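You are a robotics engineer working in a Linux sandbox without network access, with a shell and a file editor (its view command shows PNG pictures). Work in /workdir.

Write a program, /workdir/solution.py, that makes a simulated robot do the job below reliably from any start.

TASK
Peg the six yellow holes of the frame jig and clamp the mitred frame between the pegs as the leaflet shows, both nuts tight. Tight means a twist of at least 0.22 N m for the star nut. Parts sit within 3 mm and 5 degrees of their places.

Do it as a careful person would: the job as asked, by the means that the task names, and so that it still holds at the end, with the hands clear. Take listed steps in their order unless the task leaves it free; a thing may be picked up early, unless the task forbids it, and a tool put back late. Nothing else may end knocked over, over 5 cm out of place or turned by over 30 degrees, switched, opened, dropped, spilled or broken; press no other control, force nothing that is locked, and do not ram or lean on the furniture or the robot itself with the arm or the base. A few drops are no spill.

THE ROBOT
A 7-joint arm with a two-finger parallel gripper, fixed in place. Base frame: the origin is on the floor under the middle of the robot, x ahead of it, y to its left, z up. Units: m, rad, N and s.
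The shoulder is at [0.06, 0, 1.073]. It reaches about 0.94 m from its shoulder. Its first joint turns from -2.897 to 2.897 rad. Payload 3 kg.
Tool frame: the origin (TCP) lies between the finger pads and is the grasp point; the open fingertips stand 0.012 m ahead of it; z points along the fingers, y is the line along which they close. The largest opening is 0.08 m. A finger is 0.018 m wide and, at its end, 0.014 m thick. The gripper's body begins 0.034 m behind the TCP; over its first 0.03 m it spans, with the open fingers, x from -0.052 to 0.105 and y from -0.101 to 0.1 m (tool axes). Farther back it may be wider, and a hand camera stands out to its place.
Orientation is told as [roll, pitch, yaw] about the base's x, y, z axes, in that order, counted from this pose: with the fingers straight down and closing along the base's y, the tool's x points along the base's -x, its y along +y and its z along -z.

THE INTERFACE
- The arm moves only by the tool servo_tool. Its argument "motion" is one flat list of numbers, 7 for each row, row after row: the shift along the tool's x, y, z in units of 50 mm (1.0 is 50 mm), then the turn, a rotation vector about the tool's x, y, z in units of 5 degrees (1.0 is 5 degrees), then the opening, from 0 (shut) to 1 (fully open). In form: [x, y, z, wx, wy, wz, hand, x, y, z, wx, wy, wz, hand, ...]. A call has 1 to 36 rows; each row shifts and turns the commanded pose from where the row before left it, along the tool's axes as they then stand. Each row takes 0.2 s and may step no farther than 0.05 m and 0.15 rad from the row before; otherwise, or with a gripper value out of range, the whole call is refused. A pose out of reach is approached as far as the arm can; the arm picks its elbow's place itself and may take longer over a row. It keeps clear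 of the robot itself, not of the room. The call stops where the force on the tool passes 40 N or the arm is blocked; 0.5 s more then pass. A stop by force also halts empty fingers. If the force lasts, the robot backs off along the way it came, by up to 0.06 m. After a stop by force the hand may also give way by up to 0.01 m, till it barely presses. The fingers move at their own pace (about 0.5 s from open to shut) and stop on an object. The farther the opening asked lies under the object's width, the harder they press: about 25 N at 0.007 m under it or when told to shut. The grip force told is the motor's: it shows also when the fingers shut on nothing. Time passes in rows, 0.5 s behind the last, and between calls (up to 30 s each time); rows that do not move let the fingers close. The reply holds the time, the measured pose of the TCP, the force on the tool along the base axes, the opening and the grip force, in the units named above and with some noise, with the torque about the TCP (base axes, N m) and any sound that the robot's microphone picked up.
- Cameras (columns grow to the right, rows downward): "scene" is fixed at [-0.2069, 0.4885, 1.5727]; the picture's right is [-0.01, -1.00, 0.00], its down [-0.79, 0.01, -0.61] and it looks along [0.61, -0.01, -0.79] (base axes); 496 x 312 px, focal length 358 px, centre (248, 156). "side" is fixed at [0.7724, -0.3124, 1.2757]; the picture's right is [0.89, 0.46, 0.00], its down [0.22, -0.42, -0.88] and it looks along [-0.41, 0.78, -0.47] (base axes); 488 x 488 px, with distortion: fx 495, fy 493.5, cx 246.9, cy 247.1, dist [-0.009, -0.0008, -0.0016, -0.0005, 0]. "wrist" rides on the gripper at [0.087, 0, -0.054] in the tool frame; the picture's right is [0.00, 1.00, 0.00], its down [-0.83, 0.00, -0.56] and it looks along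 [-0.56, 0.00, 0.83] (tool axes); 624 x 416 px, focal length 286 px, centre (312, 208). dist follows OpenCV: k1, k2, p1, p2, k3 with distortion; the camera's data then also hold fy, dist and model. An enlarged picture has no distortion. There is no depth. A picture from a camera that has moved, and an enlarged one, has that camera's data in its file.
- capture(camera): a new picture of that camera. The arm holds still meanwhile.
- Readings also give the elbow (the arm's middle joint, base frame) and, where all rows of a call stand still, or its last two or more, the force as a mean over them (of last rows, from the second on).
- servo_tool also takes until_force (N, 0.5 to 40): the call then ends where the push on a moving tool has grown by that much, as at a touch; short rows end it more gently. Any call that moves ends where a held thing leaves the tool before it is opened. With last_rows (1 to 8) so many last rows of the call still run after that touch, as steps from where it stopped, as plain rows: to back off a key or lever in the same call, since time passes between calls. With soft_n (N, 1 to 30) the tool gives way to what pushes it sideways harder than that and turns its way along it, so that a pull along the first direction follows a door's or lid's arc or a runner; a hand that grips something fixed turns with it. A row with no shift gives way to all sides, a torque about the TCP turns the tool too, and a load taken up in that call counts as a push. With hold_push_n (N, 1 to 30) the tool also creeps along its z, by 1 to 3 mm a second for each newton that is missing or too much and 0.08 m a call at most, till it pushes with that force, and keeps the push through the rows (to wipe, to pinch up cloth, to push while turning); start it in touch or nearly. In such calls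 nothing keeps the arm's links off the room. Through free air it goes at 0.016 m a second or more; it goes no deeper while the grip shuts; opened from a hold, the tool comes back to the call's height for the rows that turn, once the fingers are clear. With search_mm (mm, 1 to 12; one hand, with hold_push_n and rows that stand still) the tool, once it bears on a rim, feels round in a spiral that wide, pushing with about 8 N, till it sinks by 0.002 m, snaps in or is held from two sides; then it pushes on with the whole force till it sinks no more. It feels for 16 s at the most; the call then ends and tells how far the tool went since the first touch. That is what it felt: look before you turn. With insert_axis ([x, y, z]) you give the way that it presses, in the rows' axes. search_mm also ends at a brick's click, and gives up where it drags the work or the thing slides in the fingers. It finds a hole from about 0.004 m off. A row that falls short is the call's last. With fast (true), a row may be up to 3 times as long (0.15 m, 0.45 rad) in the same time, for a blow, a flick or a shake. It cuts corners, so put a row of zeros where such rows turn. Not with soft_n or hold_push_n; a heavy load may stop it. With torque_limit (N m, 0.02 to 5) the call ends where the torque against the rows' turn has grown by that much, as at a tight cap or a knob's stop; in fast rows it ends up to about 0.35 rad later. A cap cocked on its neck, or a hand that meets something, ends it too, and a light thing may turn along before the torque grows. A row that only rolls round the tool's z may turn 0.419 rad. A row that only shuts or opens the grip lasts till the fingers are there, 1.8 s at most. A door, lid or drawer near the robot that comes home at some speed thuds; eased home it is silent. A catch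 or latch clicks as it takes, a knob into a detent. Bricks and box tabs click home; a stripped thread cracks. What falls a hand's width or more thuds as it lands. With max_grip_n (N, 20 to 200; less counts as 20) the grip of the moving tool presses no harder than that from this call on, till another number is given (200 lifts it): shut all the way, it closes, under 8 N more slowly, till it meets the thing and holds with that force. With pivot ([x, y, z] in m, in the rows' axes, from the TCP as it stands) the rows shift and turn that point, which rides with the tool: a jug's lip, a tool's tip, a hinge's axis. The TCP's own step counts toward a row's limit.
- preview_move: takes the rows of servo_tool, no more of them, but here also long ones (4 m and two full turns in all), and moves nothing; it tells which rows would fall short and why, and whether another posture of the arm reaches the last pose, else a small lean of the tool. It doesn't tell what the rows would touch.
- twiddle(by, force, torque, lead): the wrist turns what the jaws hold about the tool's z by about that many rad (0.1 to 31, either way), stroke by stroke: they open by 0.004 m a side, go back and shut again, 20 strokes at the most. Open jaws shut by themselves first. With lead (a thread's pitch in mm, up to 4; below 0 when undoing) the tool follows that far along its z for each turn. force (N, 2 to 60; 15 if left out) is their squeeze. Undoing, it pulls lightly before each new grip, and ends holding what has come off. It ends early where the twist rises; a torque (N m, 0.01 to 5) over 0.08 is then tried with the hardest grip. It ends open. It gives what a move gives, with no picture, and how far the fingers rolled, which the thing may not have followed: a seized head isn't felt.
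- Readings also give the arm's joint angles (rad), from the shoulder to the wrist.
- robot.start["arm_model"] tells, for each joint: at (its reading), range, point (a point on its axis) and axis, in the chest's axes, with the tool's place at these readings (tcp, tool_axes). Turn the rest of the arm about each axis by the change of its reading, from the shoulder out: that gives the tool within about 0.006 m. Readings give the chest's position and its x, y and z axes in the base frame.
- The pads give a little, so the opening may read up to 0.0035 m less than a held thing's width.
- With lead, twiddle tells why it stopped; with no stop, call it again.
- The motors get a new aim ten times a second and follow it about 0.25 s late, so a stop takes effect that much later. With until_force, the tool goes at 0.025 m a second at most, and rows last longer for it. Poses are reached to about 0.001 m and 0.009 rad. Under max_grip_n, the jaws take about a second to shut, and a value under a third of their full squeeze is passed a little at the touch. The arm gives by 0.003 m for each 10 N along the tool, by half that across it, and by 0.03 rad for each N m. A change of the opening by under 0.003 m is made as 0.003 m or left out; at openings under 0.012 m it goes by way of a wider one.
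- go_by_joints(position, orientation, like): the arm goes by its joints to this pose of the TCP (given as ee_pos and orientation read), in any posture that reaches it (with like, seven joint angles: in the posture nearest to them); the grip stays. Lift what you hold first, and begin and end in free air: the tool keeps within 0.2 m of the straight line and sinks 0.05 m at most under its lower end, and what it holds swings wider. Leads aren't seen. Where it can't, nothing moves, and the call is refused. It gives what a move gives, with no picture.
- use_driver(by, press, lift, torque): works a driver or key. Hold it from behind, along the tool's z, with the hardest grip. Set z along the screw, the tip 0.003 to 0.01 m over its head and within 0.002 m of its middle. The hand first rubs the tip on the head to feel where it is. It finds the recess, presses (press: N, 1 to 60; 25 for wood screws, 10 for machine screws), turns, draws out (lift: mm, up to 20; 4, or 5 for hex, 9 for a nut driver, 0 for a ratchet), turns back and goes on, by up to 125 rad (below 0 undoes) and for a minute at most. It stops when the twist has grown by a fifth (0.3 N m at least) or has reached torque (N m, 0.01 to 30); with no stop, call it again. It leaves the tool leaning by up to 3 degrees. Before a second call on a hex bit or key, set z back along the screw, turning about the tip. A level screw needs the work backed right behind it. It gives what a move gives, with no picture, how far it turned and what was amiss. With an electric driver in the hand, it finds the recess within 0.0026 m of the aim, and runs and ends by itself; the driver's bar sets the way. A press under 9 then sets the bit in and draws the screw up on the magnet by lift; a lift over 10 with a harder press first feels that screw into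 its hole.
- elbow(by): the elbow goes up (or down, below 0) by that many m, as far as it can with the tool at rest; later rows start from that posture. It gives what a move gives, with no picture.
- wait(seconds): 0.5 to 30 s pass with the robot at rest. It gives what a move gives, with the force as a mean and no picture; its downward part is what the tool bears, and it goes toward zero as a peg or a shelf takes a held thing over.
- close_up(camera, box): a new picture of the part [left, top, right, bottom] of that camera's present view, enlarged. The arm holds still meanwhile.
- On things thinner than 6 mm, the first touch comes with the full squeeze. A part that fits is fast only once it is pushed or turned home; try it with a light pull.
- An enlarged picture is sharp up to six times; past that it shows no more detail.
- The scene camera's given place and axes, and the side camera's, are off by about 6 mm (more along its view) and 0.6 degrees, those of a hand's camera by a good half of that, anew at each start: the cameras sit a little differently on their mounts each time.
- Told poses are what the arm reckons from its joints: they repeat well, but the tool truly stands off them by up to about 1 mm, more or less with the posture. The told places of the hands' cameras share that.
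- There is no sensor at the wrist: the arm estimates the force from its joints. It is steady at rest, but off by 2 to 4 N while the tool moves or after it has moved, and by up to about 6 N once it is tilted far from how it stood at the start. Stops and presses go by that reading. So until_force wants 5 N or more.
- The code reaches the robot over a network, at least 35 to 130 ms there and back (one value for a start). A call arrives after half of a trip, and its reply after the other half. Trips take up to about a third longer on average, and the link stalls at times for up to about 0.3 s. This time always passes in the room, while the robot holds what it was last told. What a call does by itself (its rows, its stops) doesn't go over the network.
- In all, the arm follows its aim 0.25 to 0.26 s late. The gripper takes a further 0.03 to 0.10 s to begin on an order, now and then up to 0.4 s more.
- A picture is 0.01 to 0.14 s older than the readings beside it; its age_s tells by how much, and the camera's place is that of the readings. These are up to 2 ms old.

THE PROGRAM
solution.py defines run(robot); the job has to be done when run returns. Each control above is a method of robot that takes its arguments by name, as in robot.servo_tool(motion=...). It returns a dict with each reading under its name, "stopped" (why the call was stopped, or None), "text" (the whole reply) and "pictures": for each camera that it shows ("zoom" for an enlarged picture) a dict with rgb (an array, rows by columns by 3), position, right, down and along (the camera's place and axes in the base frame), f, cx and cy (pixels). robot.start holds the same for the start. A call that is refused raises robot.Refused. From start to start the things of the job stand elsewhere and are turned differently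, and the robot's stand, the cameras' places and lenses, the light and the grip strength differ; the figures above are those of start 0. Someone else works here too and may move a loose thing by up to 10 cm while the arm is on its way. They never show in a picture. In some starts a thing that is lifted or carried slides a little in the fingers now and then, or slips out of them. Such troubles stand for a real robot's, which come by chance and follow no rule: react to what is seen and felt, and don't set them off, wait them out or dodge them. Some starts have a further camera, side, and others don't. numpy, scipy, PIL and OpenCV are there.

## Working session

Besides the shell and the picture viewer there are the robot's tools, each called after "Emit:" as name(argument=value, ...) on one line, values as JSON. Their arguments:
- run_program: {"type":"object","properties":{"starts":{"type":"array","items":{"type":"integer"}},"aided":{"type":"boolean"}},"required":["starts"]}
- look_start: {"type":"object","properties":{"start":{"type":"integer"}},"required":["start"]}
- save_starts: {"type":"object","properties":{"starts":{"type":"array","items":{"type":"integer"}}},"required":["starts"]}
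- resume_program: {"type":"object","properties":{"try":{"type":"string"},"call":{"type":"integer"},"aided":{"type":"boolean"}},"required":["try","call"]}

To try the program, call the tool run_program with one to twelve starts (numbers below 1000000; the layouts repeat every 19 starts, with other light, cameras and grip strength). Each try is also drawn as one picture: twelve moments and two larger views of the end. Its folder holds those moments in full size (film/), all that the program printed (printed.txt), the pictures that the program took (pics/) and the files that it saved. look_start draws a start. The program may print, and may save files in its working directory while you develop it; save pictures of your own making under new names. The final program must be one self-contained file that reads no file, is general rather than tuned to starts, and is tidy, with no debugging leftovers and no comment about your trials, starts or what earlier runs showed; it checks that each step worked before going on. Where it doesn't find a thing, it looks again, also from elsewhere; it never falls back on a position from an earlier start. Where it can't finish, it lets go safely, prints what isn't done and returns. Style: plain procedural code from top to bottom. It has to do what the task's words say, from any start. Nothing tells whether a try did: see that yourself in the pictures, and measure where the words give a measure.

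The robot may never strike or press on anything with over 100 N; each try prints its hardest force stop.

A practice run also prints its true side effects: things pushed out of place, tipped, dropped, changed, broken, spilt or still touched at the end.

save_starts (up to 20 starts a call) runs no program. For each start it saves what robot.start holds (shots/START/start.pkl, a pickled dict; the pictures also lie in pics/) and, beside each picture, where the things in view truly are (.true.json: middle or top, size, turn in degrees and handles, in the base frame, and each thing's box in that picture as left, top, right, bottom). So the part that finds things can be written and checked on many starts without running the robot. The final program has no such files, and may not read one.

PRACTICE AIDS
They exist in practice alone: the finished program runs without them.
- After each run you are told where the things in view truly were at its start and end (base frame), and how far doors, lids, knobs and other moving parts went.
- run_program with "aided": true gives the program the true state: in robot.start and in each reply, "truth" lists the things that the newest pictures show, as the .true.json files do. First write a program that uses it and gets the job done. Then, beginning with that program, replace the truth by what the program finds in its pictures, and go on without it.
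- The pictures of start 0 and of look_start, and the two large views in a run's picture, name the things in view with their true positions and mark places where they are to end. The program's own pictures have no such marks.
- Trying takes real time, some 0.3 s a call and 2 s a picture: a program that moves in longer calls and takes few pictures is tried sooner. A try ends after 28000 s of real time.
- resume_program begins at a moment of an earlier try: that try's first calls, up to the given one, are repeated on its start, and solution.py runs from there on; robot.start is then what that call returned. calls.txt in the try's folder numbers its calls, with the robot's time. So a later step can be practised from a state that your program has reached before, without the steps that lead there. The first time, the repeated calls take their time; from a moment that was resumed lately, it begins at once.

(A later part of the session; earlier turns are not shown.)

View /tmp/a.png

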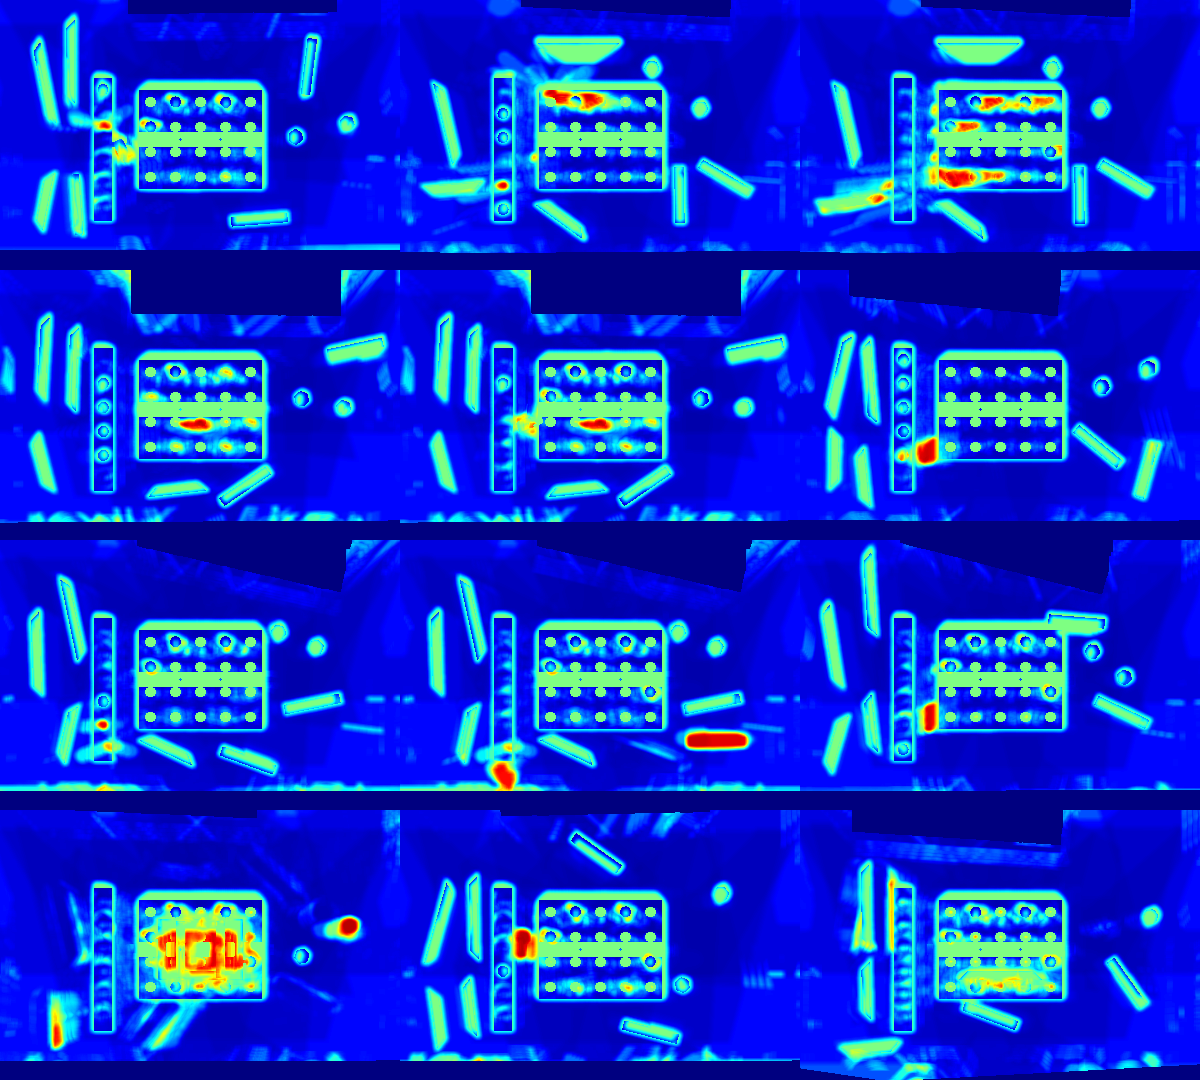

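```bash
cd /workdir; ls; wc -l src/*.py; cat build.sh; cat src/a_head.py src/b_geom.py src/c_move.py
```

```text
all_scene.png
all_wrist.png
build.sh
cal0.npy
dev
lg.sh
pics
runs
shots
sm.sh
solution.py
src
start0
tr.py
v.png
v2.png
   96 src/a_head.py
   67 src/b_geom.py
  106 src/c_move.py
   97 src/d_cam.py
  163 src/e_fit.py
  107 src/f_shape.py
  250 src/g_find.py
  356 src/h_plan.py
  132 src/h_stray.py
  245 src/i_look.py
  466 src/j_act.py
 2085 total
#!/bin/bash
# build.sh [options-dict]  -> solution.py with the dev hook; build.sh final -> without
cd /workdir
cat src/[a-y]_*.py > solution.py
if [ "$1" != final ]; then python - "${1:-dict()}" >> solution.py <<'P'
import sys;print(open('dev/hook.py').read().replace('%OPTIONS%',sys.argv[1]))
P
fi
python dev/lint.py; wc -l solution.py
"""Peg the frame jig, lay the mitred frame between the pegs and clamp it with two bridges.

Lengths are in metres. A pose is [x, y, z, roll, pitch, yaw] of the TCP in the base frame.
"""
import contextlib
import heapq
import itertools
import math

import cv2
import numpy as np
from scipy import ndimage
from scipy.spatial.transform import Rotation

# The jig, in its own frame: origin in the middle of the plate's top, x along its long side.
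PLATE_HALF = np.array([0.125, 0.100])
PLATE_HEIGHT = 0.040
YELLOW_HOLES = np.array([[-0.05, 0.075], [0.05, 0.075], [-0.1, 0.025],
                         [0.1, -0.025], [-0.05, -0.075], [0.05, -0.075]])
PLAIN_HOLES = np.array([[x, y] for x in (-0.1, -0.05, 0.0, 0.05, 0.1)
                        for y in (-0.075, -0.025, 0.025, 0.075)
                        if np.abs(YELLOW_HOLES - [x, y]).sum(1).min() > 0.01])
RING_RADIUS = 0.0165
HOLE_RADIUS = 0.0083
STUDS = np.array([[-0.04, 0.0], [0.04, 0.0]])
STUD_HEIGHT = 0.0496
RACK_FLOOR = 0.006
RACK_HEIGHT = 0.024
LEAFLET_SLOPE = 2.0
LOW_THINGS = 0.028

# The mean red, green and blue of a picture of the bench in white light, relative to one another.
USUAL_TINT = np.array([1.1, 1.0, 0.9])

# The map of the bench, in the jig's frame.
MAP_LOW = np.array([-0.56, -0.32])
MAP_HIGH = np.array([0.56, 0.40])
BENCH_SLOPES = np.arange(-0.3, 0.3, 0.004)
PART_RANGE = 0.5
CELL = 0.002
FINE_CELL = 0.001

# The hand.
FINGERS_DOWN = np.diag([-1.0, 1.0, -1.0])
CAMERA_PLACE = np.array([0.0867, 0.0, -0.0531])
CAMERA_ALONG = np.array([-0.5623, 0.0, 0.8269])
FULL_OPENING = 0.08
REACH_MARGIN = 0.011
TURN_MARGIN = 0.2
ELBOW_LEAN = 0.19
WOUND_UP = 1.3
HOVER = 0.05
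RELEASE_PLAY = 0.006
DRAG_OPENING = 0.03

# How each kind of part is held: the TCP's depth under its top, and how far off its middle and how
# slanted a grip may be when the part goes to its seat.
GRIP_DEPTH = {"peg": 0.013, "long tube": 0.003, "short tube": 0.001, "bridge": 0.001, "nut": 0.006}
SEATING_SHIFT = {"peg": 0, "long tube": 0.021, "short tube": 0.025, "bridge": 0.021, "nut": 0}
SEATING_PITCH = {"peg": 0.4, "long tube": 0.4, "short tube": 0.25, "bridge": 0.55, "nut": 0}

ROUND = ("peg", "nut")
PITCHES = (0, -0.12, 0.12, -0.25, 0.25, -0.4, 0.4, 0.55, 0.7, 0.8, 0.9)
LOWEST_PITCH = -0.42
ROLLS = np.linspace(0, 1.25, 6)
STAND_RADIUS = 0.31

# Forces, and the nuts' thread.
TOUCH = 8
PRESS = 14
NUT_TWIST = 0.4
THREAD_PITCH_MM = 1.25
THREAD_RUN = 0.0076
LEAST_ROLL = 22

# The survey: places in the jig's frame, with the camera's distance, its turn and its greatest pitch.
SURVEY = [(0, 0, 0.30, 0, 0.35), (0.22, -0.06, 0.36, 0, 0.35), (0.36, 0, 0.38, 0, 0.35), (0.25, 0.15, 0.34, 0, 0.05),
          (0, 0.15, 0.34, 0, 0.05), (-0.28, 0.15, 0.34, 0, 0.05), (-0.39, 0, 0.38, 0, 0.35),
          (-0.25, -0.06, 0.36, 0, 0.35), (-0.05, 0, 0.30, -1.3, 0.15), (0.05, 0, 0.30, 1.5, 0.15)]

# Merits of a sighting: of a part on the bench, and of one that may lie anywhere.
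SURE = 0.85
LIKELY = 0.69
CLEAR = 0.74
FAINT = 0.42

# So many steps may pass without another part being seated.
PATIENCE = 30

arm = {}
world = {}


class Trouble(Exception):
    """A step that did not work."""


# ---------------------------------------------------------------- geometry

def wrap(angle, period=2 * math.pi):
    return (angle + period / 2) % period - period / 2


def turned(vector):
    return cv2.Rodrigues(np.array(vector, float))[0]


def frame(position, rotation=np.eye(3)):
    matrix = np.eye(4)
    matrix[:3, :3] = rotation
    matrix[:3, 3] = position
    return matrix


def level_frame(x, y, z, yaw):
    return frame([x, y, z], turned([0, 0, yaw]))


def nudge(step):
    return frame(step[:3], turned(step[3:]))


def inverse(matrix):
    return frame(-matrix[:3, :3].T @ matrix[:3, 3], matrix[:3, :3].T)


def apply(matrix, points):
    return np.asarray(points) @ matrix[:3, :3].T + matrix[:3, 3]


def heading(matrix):
    return math.atan2(matrix[1, 0], matrix[0, 0])


def tool_frame(pose):
    return frame(pose[:3], turned([0, 0, pose[5]]) @ turned([0, pose[4], 0]) @ turned([pose[3], 0, 0]) @ FINGERS_DOWN)


def tool_pose(matrix, near_yaw=None):
    """The pose of a tool frame, its yaw unwrapped to the middle of the wrist's range or to near_yaw."""
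    axes = matrix[:3, :3] @ FINGERS_DOWN
    pose = np.array([*matrix[:3, 3], math.atan2(axes[2, 1], axes[2, 2]), -math.asin(np.clip(axes[2, 0], -1, 1)), heading(axes)])
    if near_yaw is None:
        near_yaw = azimuth(pose) - np.mean(arm["roll_range"])
    pose[5] = near_yaw + wrap(pose[5] - near_yaw)
    return pose


def at_height(pose, z):
    return np.array([pose[0], pose[1], z, *pose[3:]])


def raised(pose, by):
    return at_height(pose, pose[2] + by)


def azimuth(point):
    return math.atan2(point[1] - arm["shoulder"][1], point[0] - arm["shoulder"][0])


def unit(vectors):
    return vectors / np.maximum(np.linalg.norm(vectors, axis=-1, keepdims=True), 1e-12)


# ---------------------------------------------------------------- moving the arm

def meet_robot(robot):
    start = robot.start
    model = start["arm_model"]
    points = np.array(model["point"])
    tcp, tool_z = np.array(model["tcp"]), np.array(model["tool_axes"])[2]
    wrist_to_tcp, forearm = tcp - points[5], points[5] - points[3]
    arm.clear()
    world.clear()
    world.update(knocks=[], doubts=[], checked=None)
    arm.update(
        robot=robot, hand=start["opening"], held=None, mount=np.eye(4), roll_range=model["range"][6],
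        shoulder=np.array(start["chest position"]) + points[0] @ np.array(start["chest axes"]),
        upper_arm=np.linalg.norm(points[3] - points[1]), forearm=np.linalg.norm(forearm),
        kink=math.acos(unit(forearm) @ model["axis"][4]),
        hand_length=wrist_to_tcp @ tool_z, wrist_offset=np.linalg.norm(np.cross(wrist_to_tcp, tool_z)))
    note(start)
    arm["aim"] = arm["pose"].copy()


def note(reply):
    pose = np.r_[reply["ee_pos"], reply["orientation"]]
    about = azimuth(pose) - reply["joint angles"][6]
    pose[5] = about + wrap(pose[5] - about)
    arm.update(reply=reply, pose=pose, opening=reply["opening"])
    return reply


def spare_reach(pose):
    """How much farther the arm could stretch at this pose."""
    tool_z = tool_frame(pose)[:3, 2]
    wrist = pose[:3] - arm["hand_length"] * tool_z - arm["shoulder"]
    along = wrist @ tool_z
    return arm["upper_arm"] + arm["forearm"] - math.hypot(along, math.sqrt(wrist @ wrist - along ** 2) - arm["wrist_offset"])


def spare_bend(pose):
    """How well the wrist stays bent at this pose. Where it comes straight, as near the robot, it may turn over."""
    tool_z, upper, fore = tool_frame(pose)[:3, 2], arm["upper_arm"], arm["forearm"]
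    wrist = pose[:3] - arm["hand_length"] * tool_z
    level = turned([0, 0, -azimuth(wrist)])
    (out, _, up), (ahead, aside, down) = level @ (wrist - arm["shoulder"]), level @ tool_z
    slope = math.atan2(down, ahead)
    out, up = out + arm["wrist_offset"] * math.sin(slope), up - arm["wrist_offset"] * math.cos(slope)
    span = math.hypot(out, up)
    fold = math.acos(np.clip((span ** 2 + fore ** 2 - upper ** 2) / (2 * span * fore), -1, 1))
    return math.atan2(up, out) - fold - arm["kink"] - slope - abs(aside)


def spare_roll(pose):
    """How far the last joint would stand from its nearer limit at this pose."""
    joint = azimuth(pose) - pose[5]
    return min(joint - arm["roll_range"][0], arm["roll_range"][1] - joint)


def reachable(pose):
    return spare_reach(pose) > REACH_MARGIN and spare_roll(pose) > TURN_MARGIN


def rows_between(start, goal, step):
    count = max(1, math.ceil(max(np.linalg.norm(goal[:3] - start[:3]) / step,
                                 np.linalg.norm(goal[3:] - start[3:]) / 0.13)))
    frames = [tool_frame(start + (goal - start) * k / count) for k in range(count + 1)]
    rows = []
    for before, after in zip(frames, frames[1:]):
        change = inverse(before) @ after
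        turn = np.degrees(Rotation.from_matrix(change[:3, :3]).as_rotvec())
        rows.append([*(change[:3, 3] / 0.05), *(turn / 5), arm["hand"] / FULL_OPENING])
    return rows


def move(*goals, hand=None, step=0.045, rest=0, pressing=False, **options):
    """Go through the poses in straight lines. Tells whether the last one was reached."""
    if hand is not None:
        arm["hand"] = float(np.clip(hand, 0, FULL_OPENING))
    path = [arm["aim"], *[np.array(goal, float) for goal in goals]]
    rows = [row for a, b in zip(path, path[1:]) for row in rows_between(a, b, step)]
    rows += [[0] * 6 + [arm["hand"] / FULL_OPENING]] * rest
    for first in range(0, len(rows), 36):
        motion = [float(value) for row in rows[first:first + 36] for value in row]
        reply = note(arm["robot"].servo_tool(motion=motion, **options))
        if reply["stopped"] or "out of reach" in reply["text"]:
            arm["aim"] = aim_after_stop(path)
            return False
    error = arm["pose"] - path[-1]
    astray = np.linalg.norm(error[:3]) > 0.004 or np.linalg.norm(error[3:]) > 0.03
    arm["aim"] = path[-1] + (0 if pressing else 1 if astray else 0.25) * error
    return pressing or not astray


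def aim_after_stop(path):
    """After a stop the commanded pose lies on the way, beside the tool."""
    for start, goal in zip(path, path[1:]):
        way = goal - start
        share = (arm["pose"] - start)[:3] @ way[:3] / (way[:3] @ way[:3] + 1e-12)
        error = arm["pose"] - start - share * way
        if -0.1 < share < 1.1 and np.linalg.norm(error[:3]) < 0.003 and np.linalg.norm(error[3:]) < 0.02:
            return start + share * way
    return arm["pose"].copy()


def set_fingers(opening):
    move(hand=opening, rest=1, pressing=True)
```

```bash
cd /workdir; cat src/d_cam.py src/e_fit.py src/f_shape.py
```

```text
# ---------------------------------------------------------------- pictures

def view_of(picture, on_hand):
    """A picture without distortion, with its camera as a frame (x right, y down, z along)."""
    rgb, f = np.ascontiguousarray(picture["rgb"]), float(picture["f"])
    centre = np.array([picture["cx"], picture["cy"]], float) - 0.5
    if picture.get("dist") is not None and picture.get("model", "radial") == "radial":
        lens = np.array([[f, 0, centre[0]], [0, picture.get("fy", f), centre[1]], [0, 0, 1]])
        plain = np.array([[f, 0, centre[0]], [0, f, centre[1]], [0, 0, 1]])
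        rgb = cv2.undistort(rgb, lens, np.array(picture["dist"], float), None, plain)
    axes = Rotation.from_matrix(np.array([picture[k] for k in ("right", "down", "along")]).T).as_matrix()
    told = frame(picture["position"], axes)
    return dict(rgb=rgb, f=f, centre=centre, told=told, on_hand=on_hand, opening=arm["opening"],
                camera=told @ arm["mount"] if on_hand else told, tool=tool_frame(arm["pose"]))


def capture(camera="wrist"):
    return view_of(arm["robot"].capture(camera=camera)["pictures"][camera], camera == "wrist")


def project(view, points):
    local = apply(inverse(view["camera"]), points)
    return local[..., :2] / np.maximum(local[..., 2:], 1e-3) * view["f"] + view["centre"]


def on_plane(view, pixels, z):
    """Where the rays through these pixels meet the level plane at height z."""
    pixels = np.asarray(pixels, float)
    rays = np.concatenate([(pixels - view["centre"]) / view["f"], np.ones(pixels.shape[:-1] + (1,))], -1)
    rays = rays @ view["camera"][:3, :3].T
    origin = view["camera"][:3, 3]
    return origin + rays * (z - origin[2]) / np.minimum(rays[..., 2:], -1e-3)


def sample(image, pixels, outside=0):
    """Bilinear samples of an image at an array of pixels of any shape."""
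    flat = np.clip(pixels.reshape(-1, 2), -1e4, 1e4).astype(np.float32)
    padded = np.concatenate([flat, np.zeros((-len(flat) % 512 + 512, 2), np.float32)]).reshape(-1, 512, 2)
    values = cv2.remap(image, padded, None, cv2.INTER_LINEAR, borderValue=(outside,) * 4)
    return values.reshape(-1, *image.shape[2:])[:len(flat)].reshape(pixels.shape[:-1] + image.shape[2:])


def viewpoint(target, distance, yaw, pitches):
    """The first reachable pose, by these pitches, from which the hand camera looks at the target."""
    for pitch in pitches:
        axes = tool_frame([0, 0, 0, 0, pitch, yaw])[:3, :3]
        pose = tool_pose(frame(target - axes @ (CAMERA_ALONG * distance + CAMERA_PLACE), axes))
        if reachable(pose):
            return pose
    return None


def ring_centres(view):
    """Pixels in the middle of yellow blobs that have a dark hole, whatever the colour of the light."""
    cast = view["rgb"].mean((0, 1)) / USUAL_TINT
    red, green, blue = np.float32(view["rgb"] * cast.mean() / cast).transpose(2, 0, 1)
    yellow = cv2.GaussianBlur((np.minimum(red, 1.25 * green) - blue) / (np.maximum(red, green) + 25), (0, 0), 0.6)
    found = []
    for level in np.arange(0.55, 0.1, -0.06):
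        outlines, tree = cv2.findContours((yellow > level).astype(np.uint8), cv2.RETR_CCOMP, cv2.CHAIN_APPROX_NONE)
        for outline, links in zip(outlines, tree[0] if outlines else []):
            if links[3] >= 0 or links[2] < 0 or not 12 <= len(outline) <= 400:
                continue
            centre, size, _ = cv2.fitEllipse(outline)
            oval = abs(cv2.contourArea(outline) / (math.pi / 4 * size[0] * size[1] + 1e-6) - 1) < 0.12
            middle = np.array([centre])
            if oval and sample(red, middle)[0] < 0.65 * sample(red, outline[:, 0]).mean() \
                    and all(np.hypot(*(middle[0] - other)) > 3 for other in found):
                found.append(middle[0])
    return np.array(found).reshape(-1, 2)


def jig_from_rings(view):
    """The jig's frame from the pattern of its yellow rings, with the number of rings that agree."""
    eye = view["camera"][:3, 3]
    depth = eye[2] - (arm["shoulder"][2] - 0.3)
    spots = (on_plane(view, ring_centres(view), eye[2] - depth) - eye)[:, :2] @ [1, 1j]
    pattern = YELLOW_HOLES @ [1, 1j]
    best, best_score = (None, 0), 0
    for (a, b), (i, j) in itertools.product(itertools.combinations(spots[:40], 2),
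                                            itertools.permutations(range(6), 2)):
        factor = (b - a) / (pattern[j] - pattern[i])
        if not 0.6 < abs(factor) < 1.6:
            continue
        apart = np.abs((a + (pattern - pattern[i]) * factor)[:, None] - spots)
        agree = apart.min(1) < 0.009
        score = agree.sum() - apart.min(1)[agree].sum() * 10
        if agree.sum() >= 4 and score > best_score:
            factor, middle = np.linalg.lstsq(np.c_[pattern[agree], np.ones(agree.sum())],
                                             spots[apart.argmin(1)[agree]], rcond=None)[0]
            origin = eye + np.array([middle.real, middle.imag, -depth]) / abs(factor)
            facing = azimuth(origin) - math.pi / 2
            best = level_frame(*origin, facing + wrap(np.angle(factor) - facing, math.pi)), agree.sum()
            best_score = score
    return best


# ---------------------------------------------------------------- fitting shapes to pictures
# An edge sample is a row of eight: its point, its direction, its side and how much it counts.
# The side is 1 if the picture is brighter on the edge's left, -1 if darker, 0 if that is not known.

def line_edges(a, b, side=0, spacing=0.002):
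    a, b = np.asarray(a, float), np.asarray(b, float)
    count = max(1, round(np.linalg.norm(b - a) / spacing))
    return np.c_[a + (b - a) * (np.arange(count)[:, None] + 0.5) / count, np.tile([*unit(b - a), side, 1], (count, 1))]


def circle(radius, z=0.0, count=16, centre=(0, 0)):
    angles = np.arange(count) * 2 * math.pi / count
    return np.c_[centre[0] + radius * np.cos(angles), centre[1] + radius * np.sin(angles), np.full(count, z)]


def circle_edges(radius, z, side, count=36, centre=(0, 0)):
    outward = circle(1, 0, count)
    return np.c_[circle(radius, z, count, centre), -outward[:, 1], outward[:, 0], outward[:, 2], np.tile([side, 1], (count, 1))]


def box_corners(x, y, z):
    return np.array(list(itertools.product(x, y, z)), float)


def box_surface(x, y, z, spacing=0.005):
    """Points on a box's sides and on its face of highest z."""
    axes = [np.linspace(*ends, math.ceil((ends[1] - ends[0]) / spacing) + 1) for ends in (x, y, z)]
    points = np.array(list(itertools.product(*axes)))
    return points[np.isin(points[:, 0], x) | np.isin(points[:, 1], y) | (points[:, 2] == z[1])]


def finger_solids(tool, opening):
    half = opening / 2
    tip = box_corners((-0.0095, 0.0095), (half, half + 0.016), (0.01,))
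    root = box_corners((-0.011, 0.011), (half, half + 0.028), (-0.022, -0.04))
    return [apply(tool, np.r_[tip, root] * [1, side, 1]) for side in (1, -1)]


def covered(view, solids, margin=3):
    """The mask of the picture that the fingers and these convex solids cover."""
    mask = np.zeros(view["rgb"].shape[:2], np.uint8)
    if view["on_hand"]:
        solids = [*solids, *finger_solids(view["tool"], view["opening"] - 0.002)]
    for solid in solids:
        ahead = apply(inverse(view["camera"]), solid)[:, 2] > 0.004
        if ahead.sum() >= 3:
            pixels = np.clip(project(view, solid[ahead]), -3000, 3000)
            cv2.fillConvexPoly(mask, cv2.convexHull(pixels.round().astype(np.int32)), 1)
    mask[[0, -1]] = mask[:, [0, -1]] = 1
    return cv2.dilate(mask, cv2.getStructuringElement(cv2.MORPH_ELLIPSE, (2 * margin + 1,) * 2))


def edge_image(view):
    """Brightness and two colour channels, in linear light, where blur does not shift an edge."""
    if "edges" not in view:
        red, green, blue = (view["rgb"].astype(np.float32).transpose(2, 0, 1) / 255) ** 2.2
        view["edges"] = np.dstack([(red + green + blue) / 3, red - blue, 2 * green - red - blue])
    return view["edges"]


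def trace(view, matrix, edges, hidden, reach):
    """Look across each visible edge sample for the edge in the picture."""
    pixels = project(view, apply(matrix, edges[:, :3]))
    keep = sample(hidden, pixels, 1) == 0
    edges, pixels = edges[keep], pixels[keep]
    along = unit(project(view, apply(matrix, edges[:, :3] + 1e-4 * edges[:, 3:6])) - pixels)
    left = np.c_[along[:, 1], -along[:, 0]]
    offsets = np.arange(-reach - 2, reach + 2.1, 0.5)
    grid = pixels[:, None] + offsets[:, None] * left[:, None]
    profile = sum(sample(edge_image(view), grid + k * along[:, None]) for k in (-1, 0, 1)) / 3
    slope = ndimage.gaussian_filter1d(profile, 1.3, axis=1, order=1) / (profile[..., :1].mean(1, keepdims=True) + 0.02)
    strength = np.linalg.norm(slope, axis=2)
    signed = (slope[..., 0] + 0.5 * slope[..., 1]) * edges[:, 6:7]
    strength = np.where(edges[:, 6:7] == 0, strength, np.maximum(signed, 0))
    strength[sample(hidden, grid, 1) > 0] = 0
    before, middle, after = strength[:, 3:-5], strength[:, 4:-4], strength[:, 5:-3]
    peaks = np.where((middle > before) & (middle >= after), middle, 0)
    best = (np.sqrt(peaks) * np.exp(-0.7 * (offsets[4:-4] / reach) ** 2)).argmax(1)
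    peak = np.arange(len(best)), best
    bend = np.minimum(before[peak] - 2 * middle[peak] + after[peak], -1e-6)
    shift = offsets[4:-4][best] + 0.5 * np.clip(0.5 * (before[peak] - after[peak]) / bend, -0.5, 0.5)
    return dict(view=view, points=edges[:, :3], target=pixels + shift[:, None] * left, left=left, count=edges[:, 7].sum(),
                weight=np.clip((peaks[peak] - 0.012) / 0.04, 0, 1) * edges[:, 7])


def misses(traced, matrix, camera=None):
    view = traced["view"] if camera is None else dict(traced["view"], camera=camera)
    return ((project(view, apply(matrix, traced["points"])) - traced["target"]) * traced["left"]).sum(1)


def solve(residuals, weight, spread, start, scale):
    """Robust Gauss-Newton for parameters that are expected within the given spread of zero."""
    values, spread = start.copy(), np.asarray(spread, float)
    for _ in range(4):
        now = residuals(values)
        slopes = np.array([(residuals(values + 1e-5 * step) - now) / 1e-5 for step in np.eye(len(values))])
        trust = weight / (1 + (now / scale) ** 2) ** 1.5 / scale ** 2
        normal = (slopes * trust) @ slopes.T + np.diag(spread ** -2)
        values = values - np.linalg.solve(normal, (slopes * trust) @ now + values / spread ** 2)
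    return values


def fit_shape(views, matrix, edges, spread, reaches, solids=()):
    """Move a shape till its edges lie on those in the pictures.

    Gives its frame, the share of its visible edge that the pictures bear out, and the number of visible samples.
    """
    hidden = [covered(view, solids) for view in views]
    step = np.zeros(6)
    for reach in reaches:
        now = matrix @ nudge(step)
        traces = [trace(view, now, edges(view, now), mask, reach) for view, mask in zip(views, hidden)]
        weight = np.concatenate([traced["weight"] for traced in traces])
        count = sum(traced["count"] for traced in traces)
        if count < 4:
            return matrix, 0.0, count

        def residuals(values):
            moved = matrix @ nudge(values)
            return np.concatenate([misses(traced, moved) for traced in traces])

        step = solve(residuals, weight, spread, step, max(0.7, reach / 3))
    return matrix @ nudge(step), weight[np.abs(residuals(step)) < 1].sum() / count, count


def jig_edges(*_):
    rings = [circle_edges(RING_RADIUS, 0, 1, 48, hole) for hole in YELLOW_HOLES]
    holes = [circle_edges(HOLE_RADIUS, -0.001, -1, 20, hole) for hole in PLAIN_HOLES]
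    return np.concatenate(rings + holes)


def stud_solids(jig):
    return [apply(jig, np.r_[circle(0.0045, 0, 8, stud), circle(0.0045, STUD_HEIGHT, 8, stud)]) for stud in STUDS]


def jig_traces(views, jig):
    """The jig's edges in those of the views that show it clearly, near this rough frame."""
    seen = []
    for view in views:
        guess, rings = jig_from_rings(view)
        if rings >= 4 and np.linalg.norm(guess[:3, 3] - jig[:3, 3]) < 0.06:
            guess = guess @ nudge([0, 0, 0, 0, 0, math.pi * (abs(wrap(heading(guess) - heading(jig))) > 1.5)])
            solids = stud_solids(guess)
            fitted, support, _ = fit_shape([view], guess, jig_edges, [0.01] * 3 + [0.02] * 3, (5, 3, 2), solids)
            if support > 0.5:
                seen.append(trace(view, fitted, jig_edges(), covered(view, solids), 2))
    return seen


def calibrate(seen, jig):
    """The jig's frame and the hand camera's true seat on its mount, from the edges of the empty jig in several views."""
    def frames(values):
        return jig @ nudge([*values[:3], 0, 0, values[3]]), nudge(values[4:])

    def residuals(values):
        moved, mount = frames(values)
        return np.concatenate([misses(traced, moved, traced["view"]["told"] @ mount) for traced in seen])

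    values, weight = np.zeros(10), np.concatenate([traced["weight"] for traced in seen])
    for scale in (30, 8, 2, 1):
        values = solve(residuals, weight * min(scale, 10) ** 2, [0.1] * 4 + [0.005, 0.005, 0.008] + [0.008] * 3, values, scale)
    return frames(values)


# ---------------------------------------------------------------- the parts' shapes
# A shape is a few convex solids, and marks: edges on its faces, each with the way that its face looks.
# A tube is known by its marks alone, the other parts by their outline too.

def polygon_edges(corners, side=0):
    return np.concatenate([line_edges(a, b, side) for a, b in zip(corners, np.roll(corners, -1, 0))])


def tube_shape(length):
    def corner(end, y, z):
        return [end * (length / 2 - 0.01 - y), y, z]

    ring = (-1, -1), (1, -1), (1, 1), (-1, 1)
    marks = []
    for sign in (-1, 1):
        marks += [([0, 0, sign], polygon_edges([corner(end, 0.0095 * y, 0.0098 * sign) for end, y in ring])),
                  ([0, sign, 0], polygon_edges([corner(end, 0.0098 * sign, 0.0095 * z) for end, z in ring])),
                  ([0.7 * sign, 0.7, 0], polygon_edges([corner(sign, 0.008 * y, 0.008 * z * sign) for y, z in ring], -1)[::2])]
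    points = box_surface((-length / 2, length / 2), (-0.01, 0.01), (-0.01, 0.01))
    points[:, 0] *= 1 - (0.02 + 2 * points[:, 1]) / length
    return dict(solids=[np.array([corner(end, 0.01 * y, 0.01 * z) for end in (-1, 1) for y, z in ring])], marks=marks,
                points=points, width=0.020, height=0.020, length=length, span=length / 2 - 0.026, colour="grey", count=2)


def bridge_shape():
    marks = [([0, 0, z], circle_edges(0.0048, 0.008 * z, -1, 24)) for z in (-1, 1)]
    marks += [([0, 0, z], line_edges([0.058 * end, -0.011, 0.008 * z], [0.058 * end, 0.011, 0.008 * z], spacing=0.001))
              for end in (-1, 1) for z in (-1, 1)]
    extent = (-0.058, 0.058), (-0.011, 0.011), (-0.008, 0.008)
    return dict(solids=[box_corners(*extent)], marks=marks, points=box_surface(*extent),
                width=0.022, height=0.016, length=0.116, span=0.044, colour="orange", count=2)


def peg_shape():
    body = np.r_[circle(0.0125, -0.008, 24), circle(0.0125, 0.018, 24), circle(0.01, 0.026, 24)]
    shank = np.r_[circle(0.0079, -0.008, 24), circle(0.0079, -0.024, 24), circle(0.0065, -0.026, 24)]
    marks = [([0, 0, 1], circle_edges(0.01, 0.026, 0)), ([0, 0, -1], circle_edges(0.0065, -0.026, 0, 24))]
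    return dict(solids=[body, shank], marks=marks, points=np.r_[body, shank],
                width=0.025, height=0.052, length=0.025, span=0, colour="grey", count=6)


def nut_shape():
    def lobes(z, inset):
        radius = 0.016 - inset + 0.001 * np.cos(np.arange(36) * math.pi / 3)
        return circle(1, z, 36) * np.c_[radius, radius, np.ones(36)]

    head = np.r_[lobes(-0.003, 0), lobes(0.0095, 0), lobes(0.011, 0.0015)]
    hub = np.r_[circle(0.01, -0.003, 24), circle(0.01, -0.011, 24)]
    marks = [([0, 0, 1], circle_edges(0.0044, 0.011, -1, 18)), ([0, 0, -1], circle_edges(0.01, -0.011, 0))]
    return dict(solids=[head, hub], marks=marks, points=np.r_[head, hub],
                width=0.031, height=0.022, length=0.034, span=0, colour="grey", count=2)


SHAPES = {"peg": peg_shape(), "long tube": tube_shape(0.174), "short tube": tube_shape(0.124),
          "bridge": bridge_shape(), "nut": nut_shape()}


def solids_of(kind, matrix):
    return [apply(matrix, solid) for solid in SHAPES[kind]["solids"]]


def edges_of(kind):
    """The function that gives the edge samples of this kind of part in a view."""
    def visible(view, matrix):
        shape = SHAPES[kind]
        eye = apply(inverse(matrix), view["camera"][:3, 3])
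        edges = [mark for normal, mark in shape["marks"] if unit(eye - mark[:, :3].mean(0)) @ normal > 0.25]
        if "tube" in kind and edges:
            return np.concatenate(edges)
        pixels = [project(view, solid).astype(np.float32) for solid in solids_of(kind, matrix)]
        rings = [cv2.convexHull(corners, returnPoints=False).ravel() for corners in pixels]
        spacing = 2.5 * np.linalg.norm(eye) / view["f"]
        for index, (solid, ring) in enumerate(zip(shape["solids"], rings)):
            outline = np.concatenate([line_edges(solid[a], solid[b], 0, spacing) for a, b in zip(ring, np.roll(ring, 1))])
            for other in set(range(len(rings))) - {index}:
                inside = [cv2.pointPolygonTest(pixels[other][rings[other]], (float(u), float(v)), True) > -1.5
                          for u, v in project(view, apply(matrix, outline[:, :3]))]
                outline = outline[~np.array(inside, bool)]
            edges.append(outline)
        return np.concatenate(edges)
    return visible


def fit_part(views, kind, matrix, about, spread, reaches, solids=(), lengthwise=1.0, in_sight=None):
    """Fit a part that may move from its frame by this spread along and round the axes of the frame about.

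    The edges that run along the part count by the factor lengthwise; in_sight tells which points a view can show.
    """
    own = inverse(about) @ matrix

    def edges(view, now):
        samples = edges_of(kind)(view, now @ own)
        samples[np.abs(samples[:, 3]) > 0.999, 7] = lengthwise
        if in_sight:
            samples[:, 7] *= in_sight(view, apply(now @ own, samples[:, :3]))
        return np.c_[apply(own, samples[:, :3]), samples[:, 3:6] @ own[:3, :3].T, samples[:, 6:]]

    fitted, support, samples = fit_shape(views, about, edges, spread, reaches, solids)
    return fitted @ own, support, samples


def jig_solids(jig):
    plate = box_corners(PLATE_HALF[0] * np.array([-1, 1]), PLATE_HALF[1] * np.array([-1, 1]), (-PLATE_HEIGHT, 0))
    feet = box_corners((-0.149, 0.149), (-0.012, 0.012), (-PLATE_HEIGHT, 0.007 - PLATE_HEIGHT))
    return [apply(jig, plate), apply(jig, feet), *stud_solids(jig)]
```

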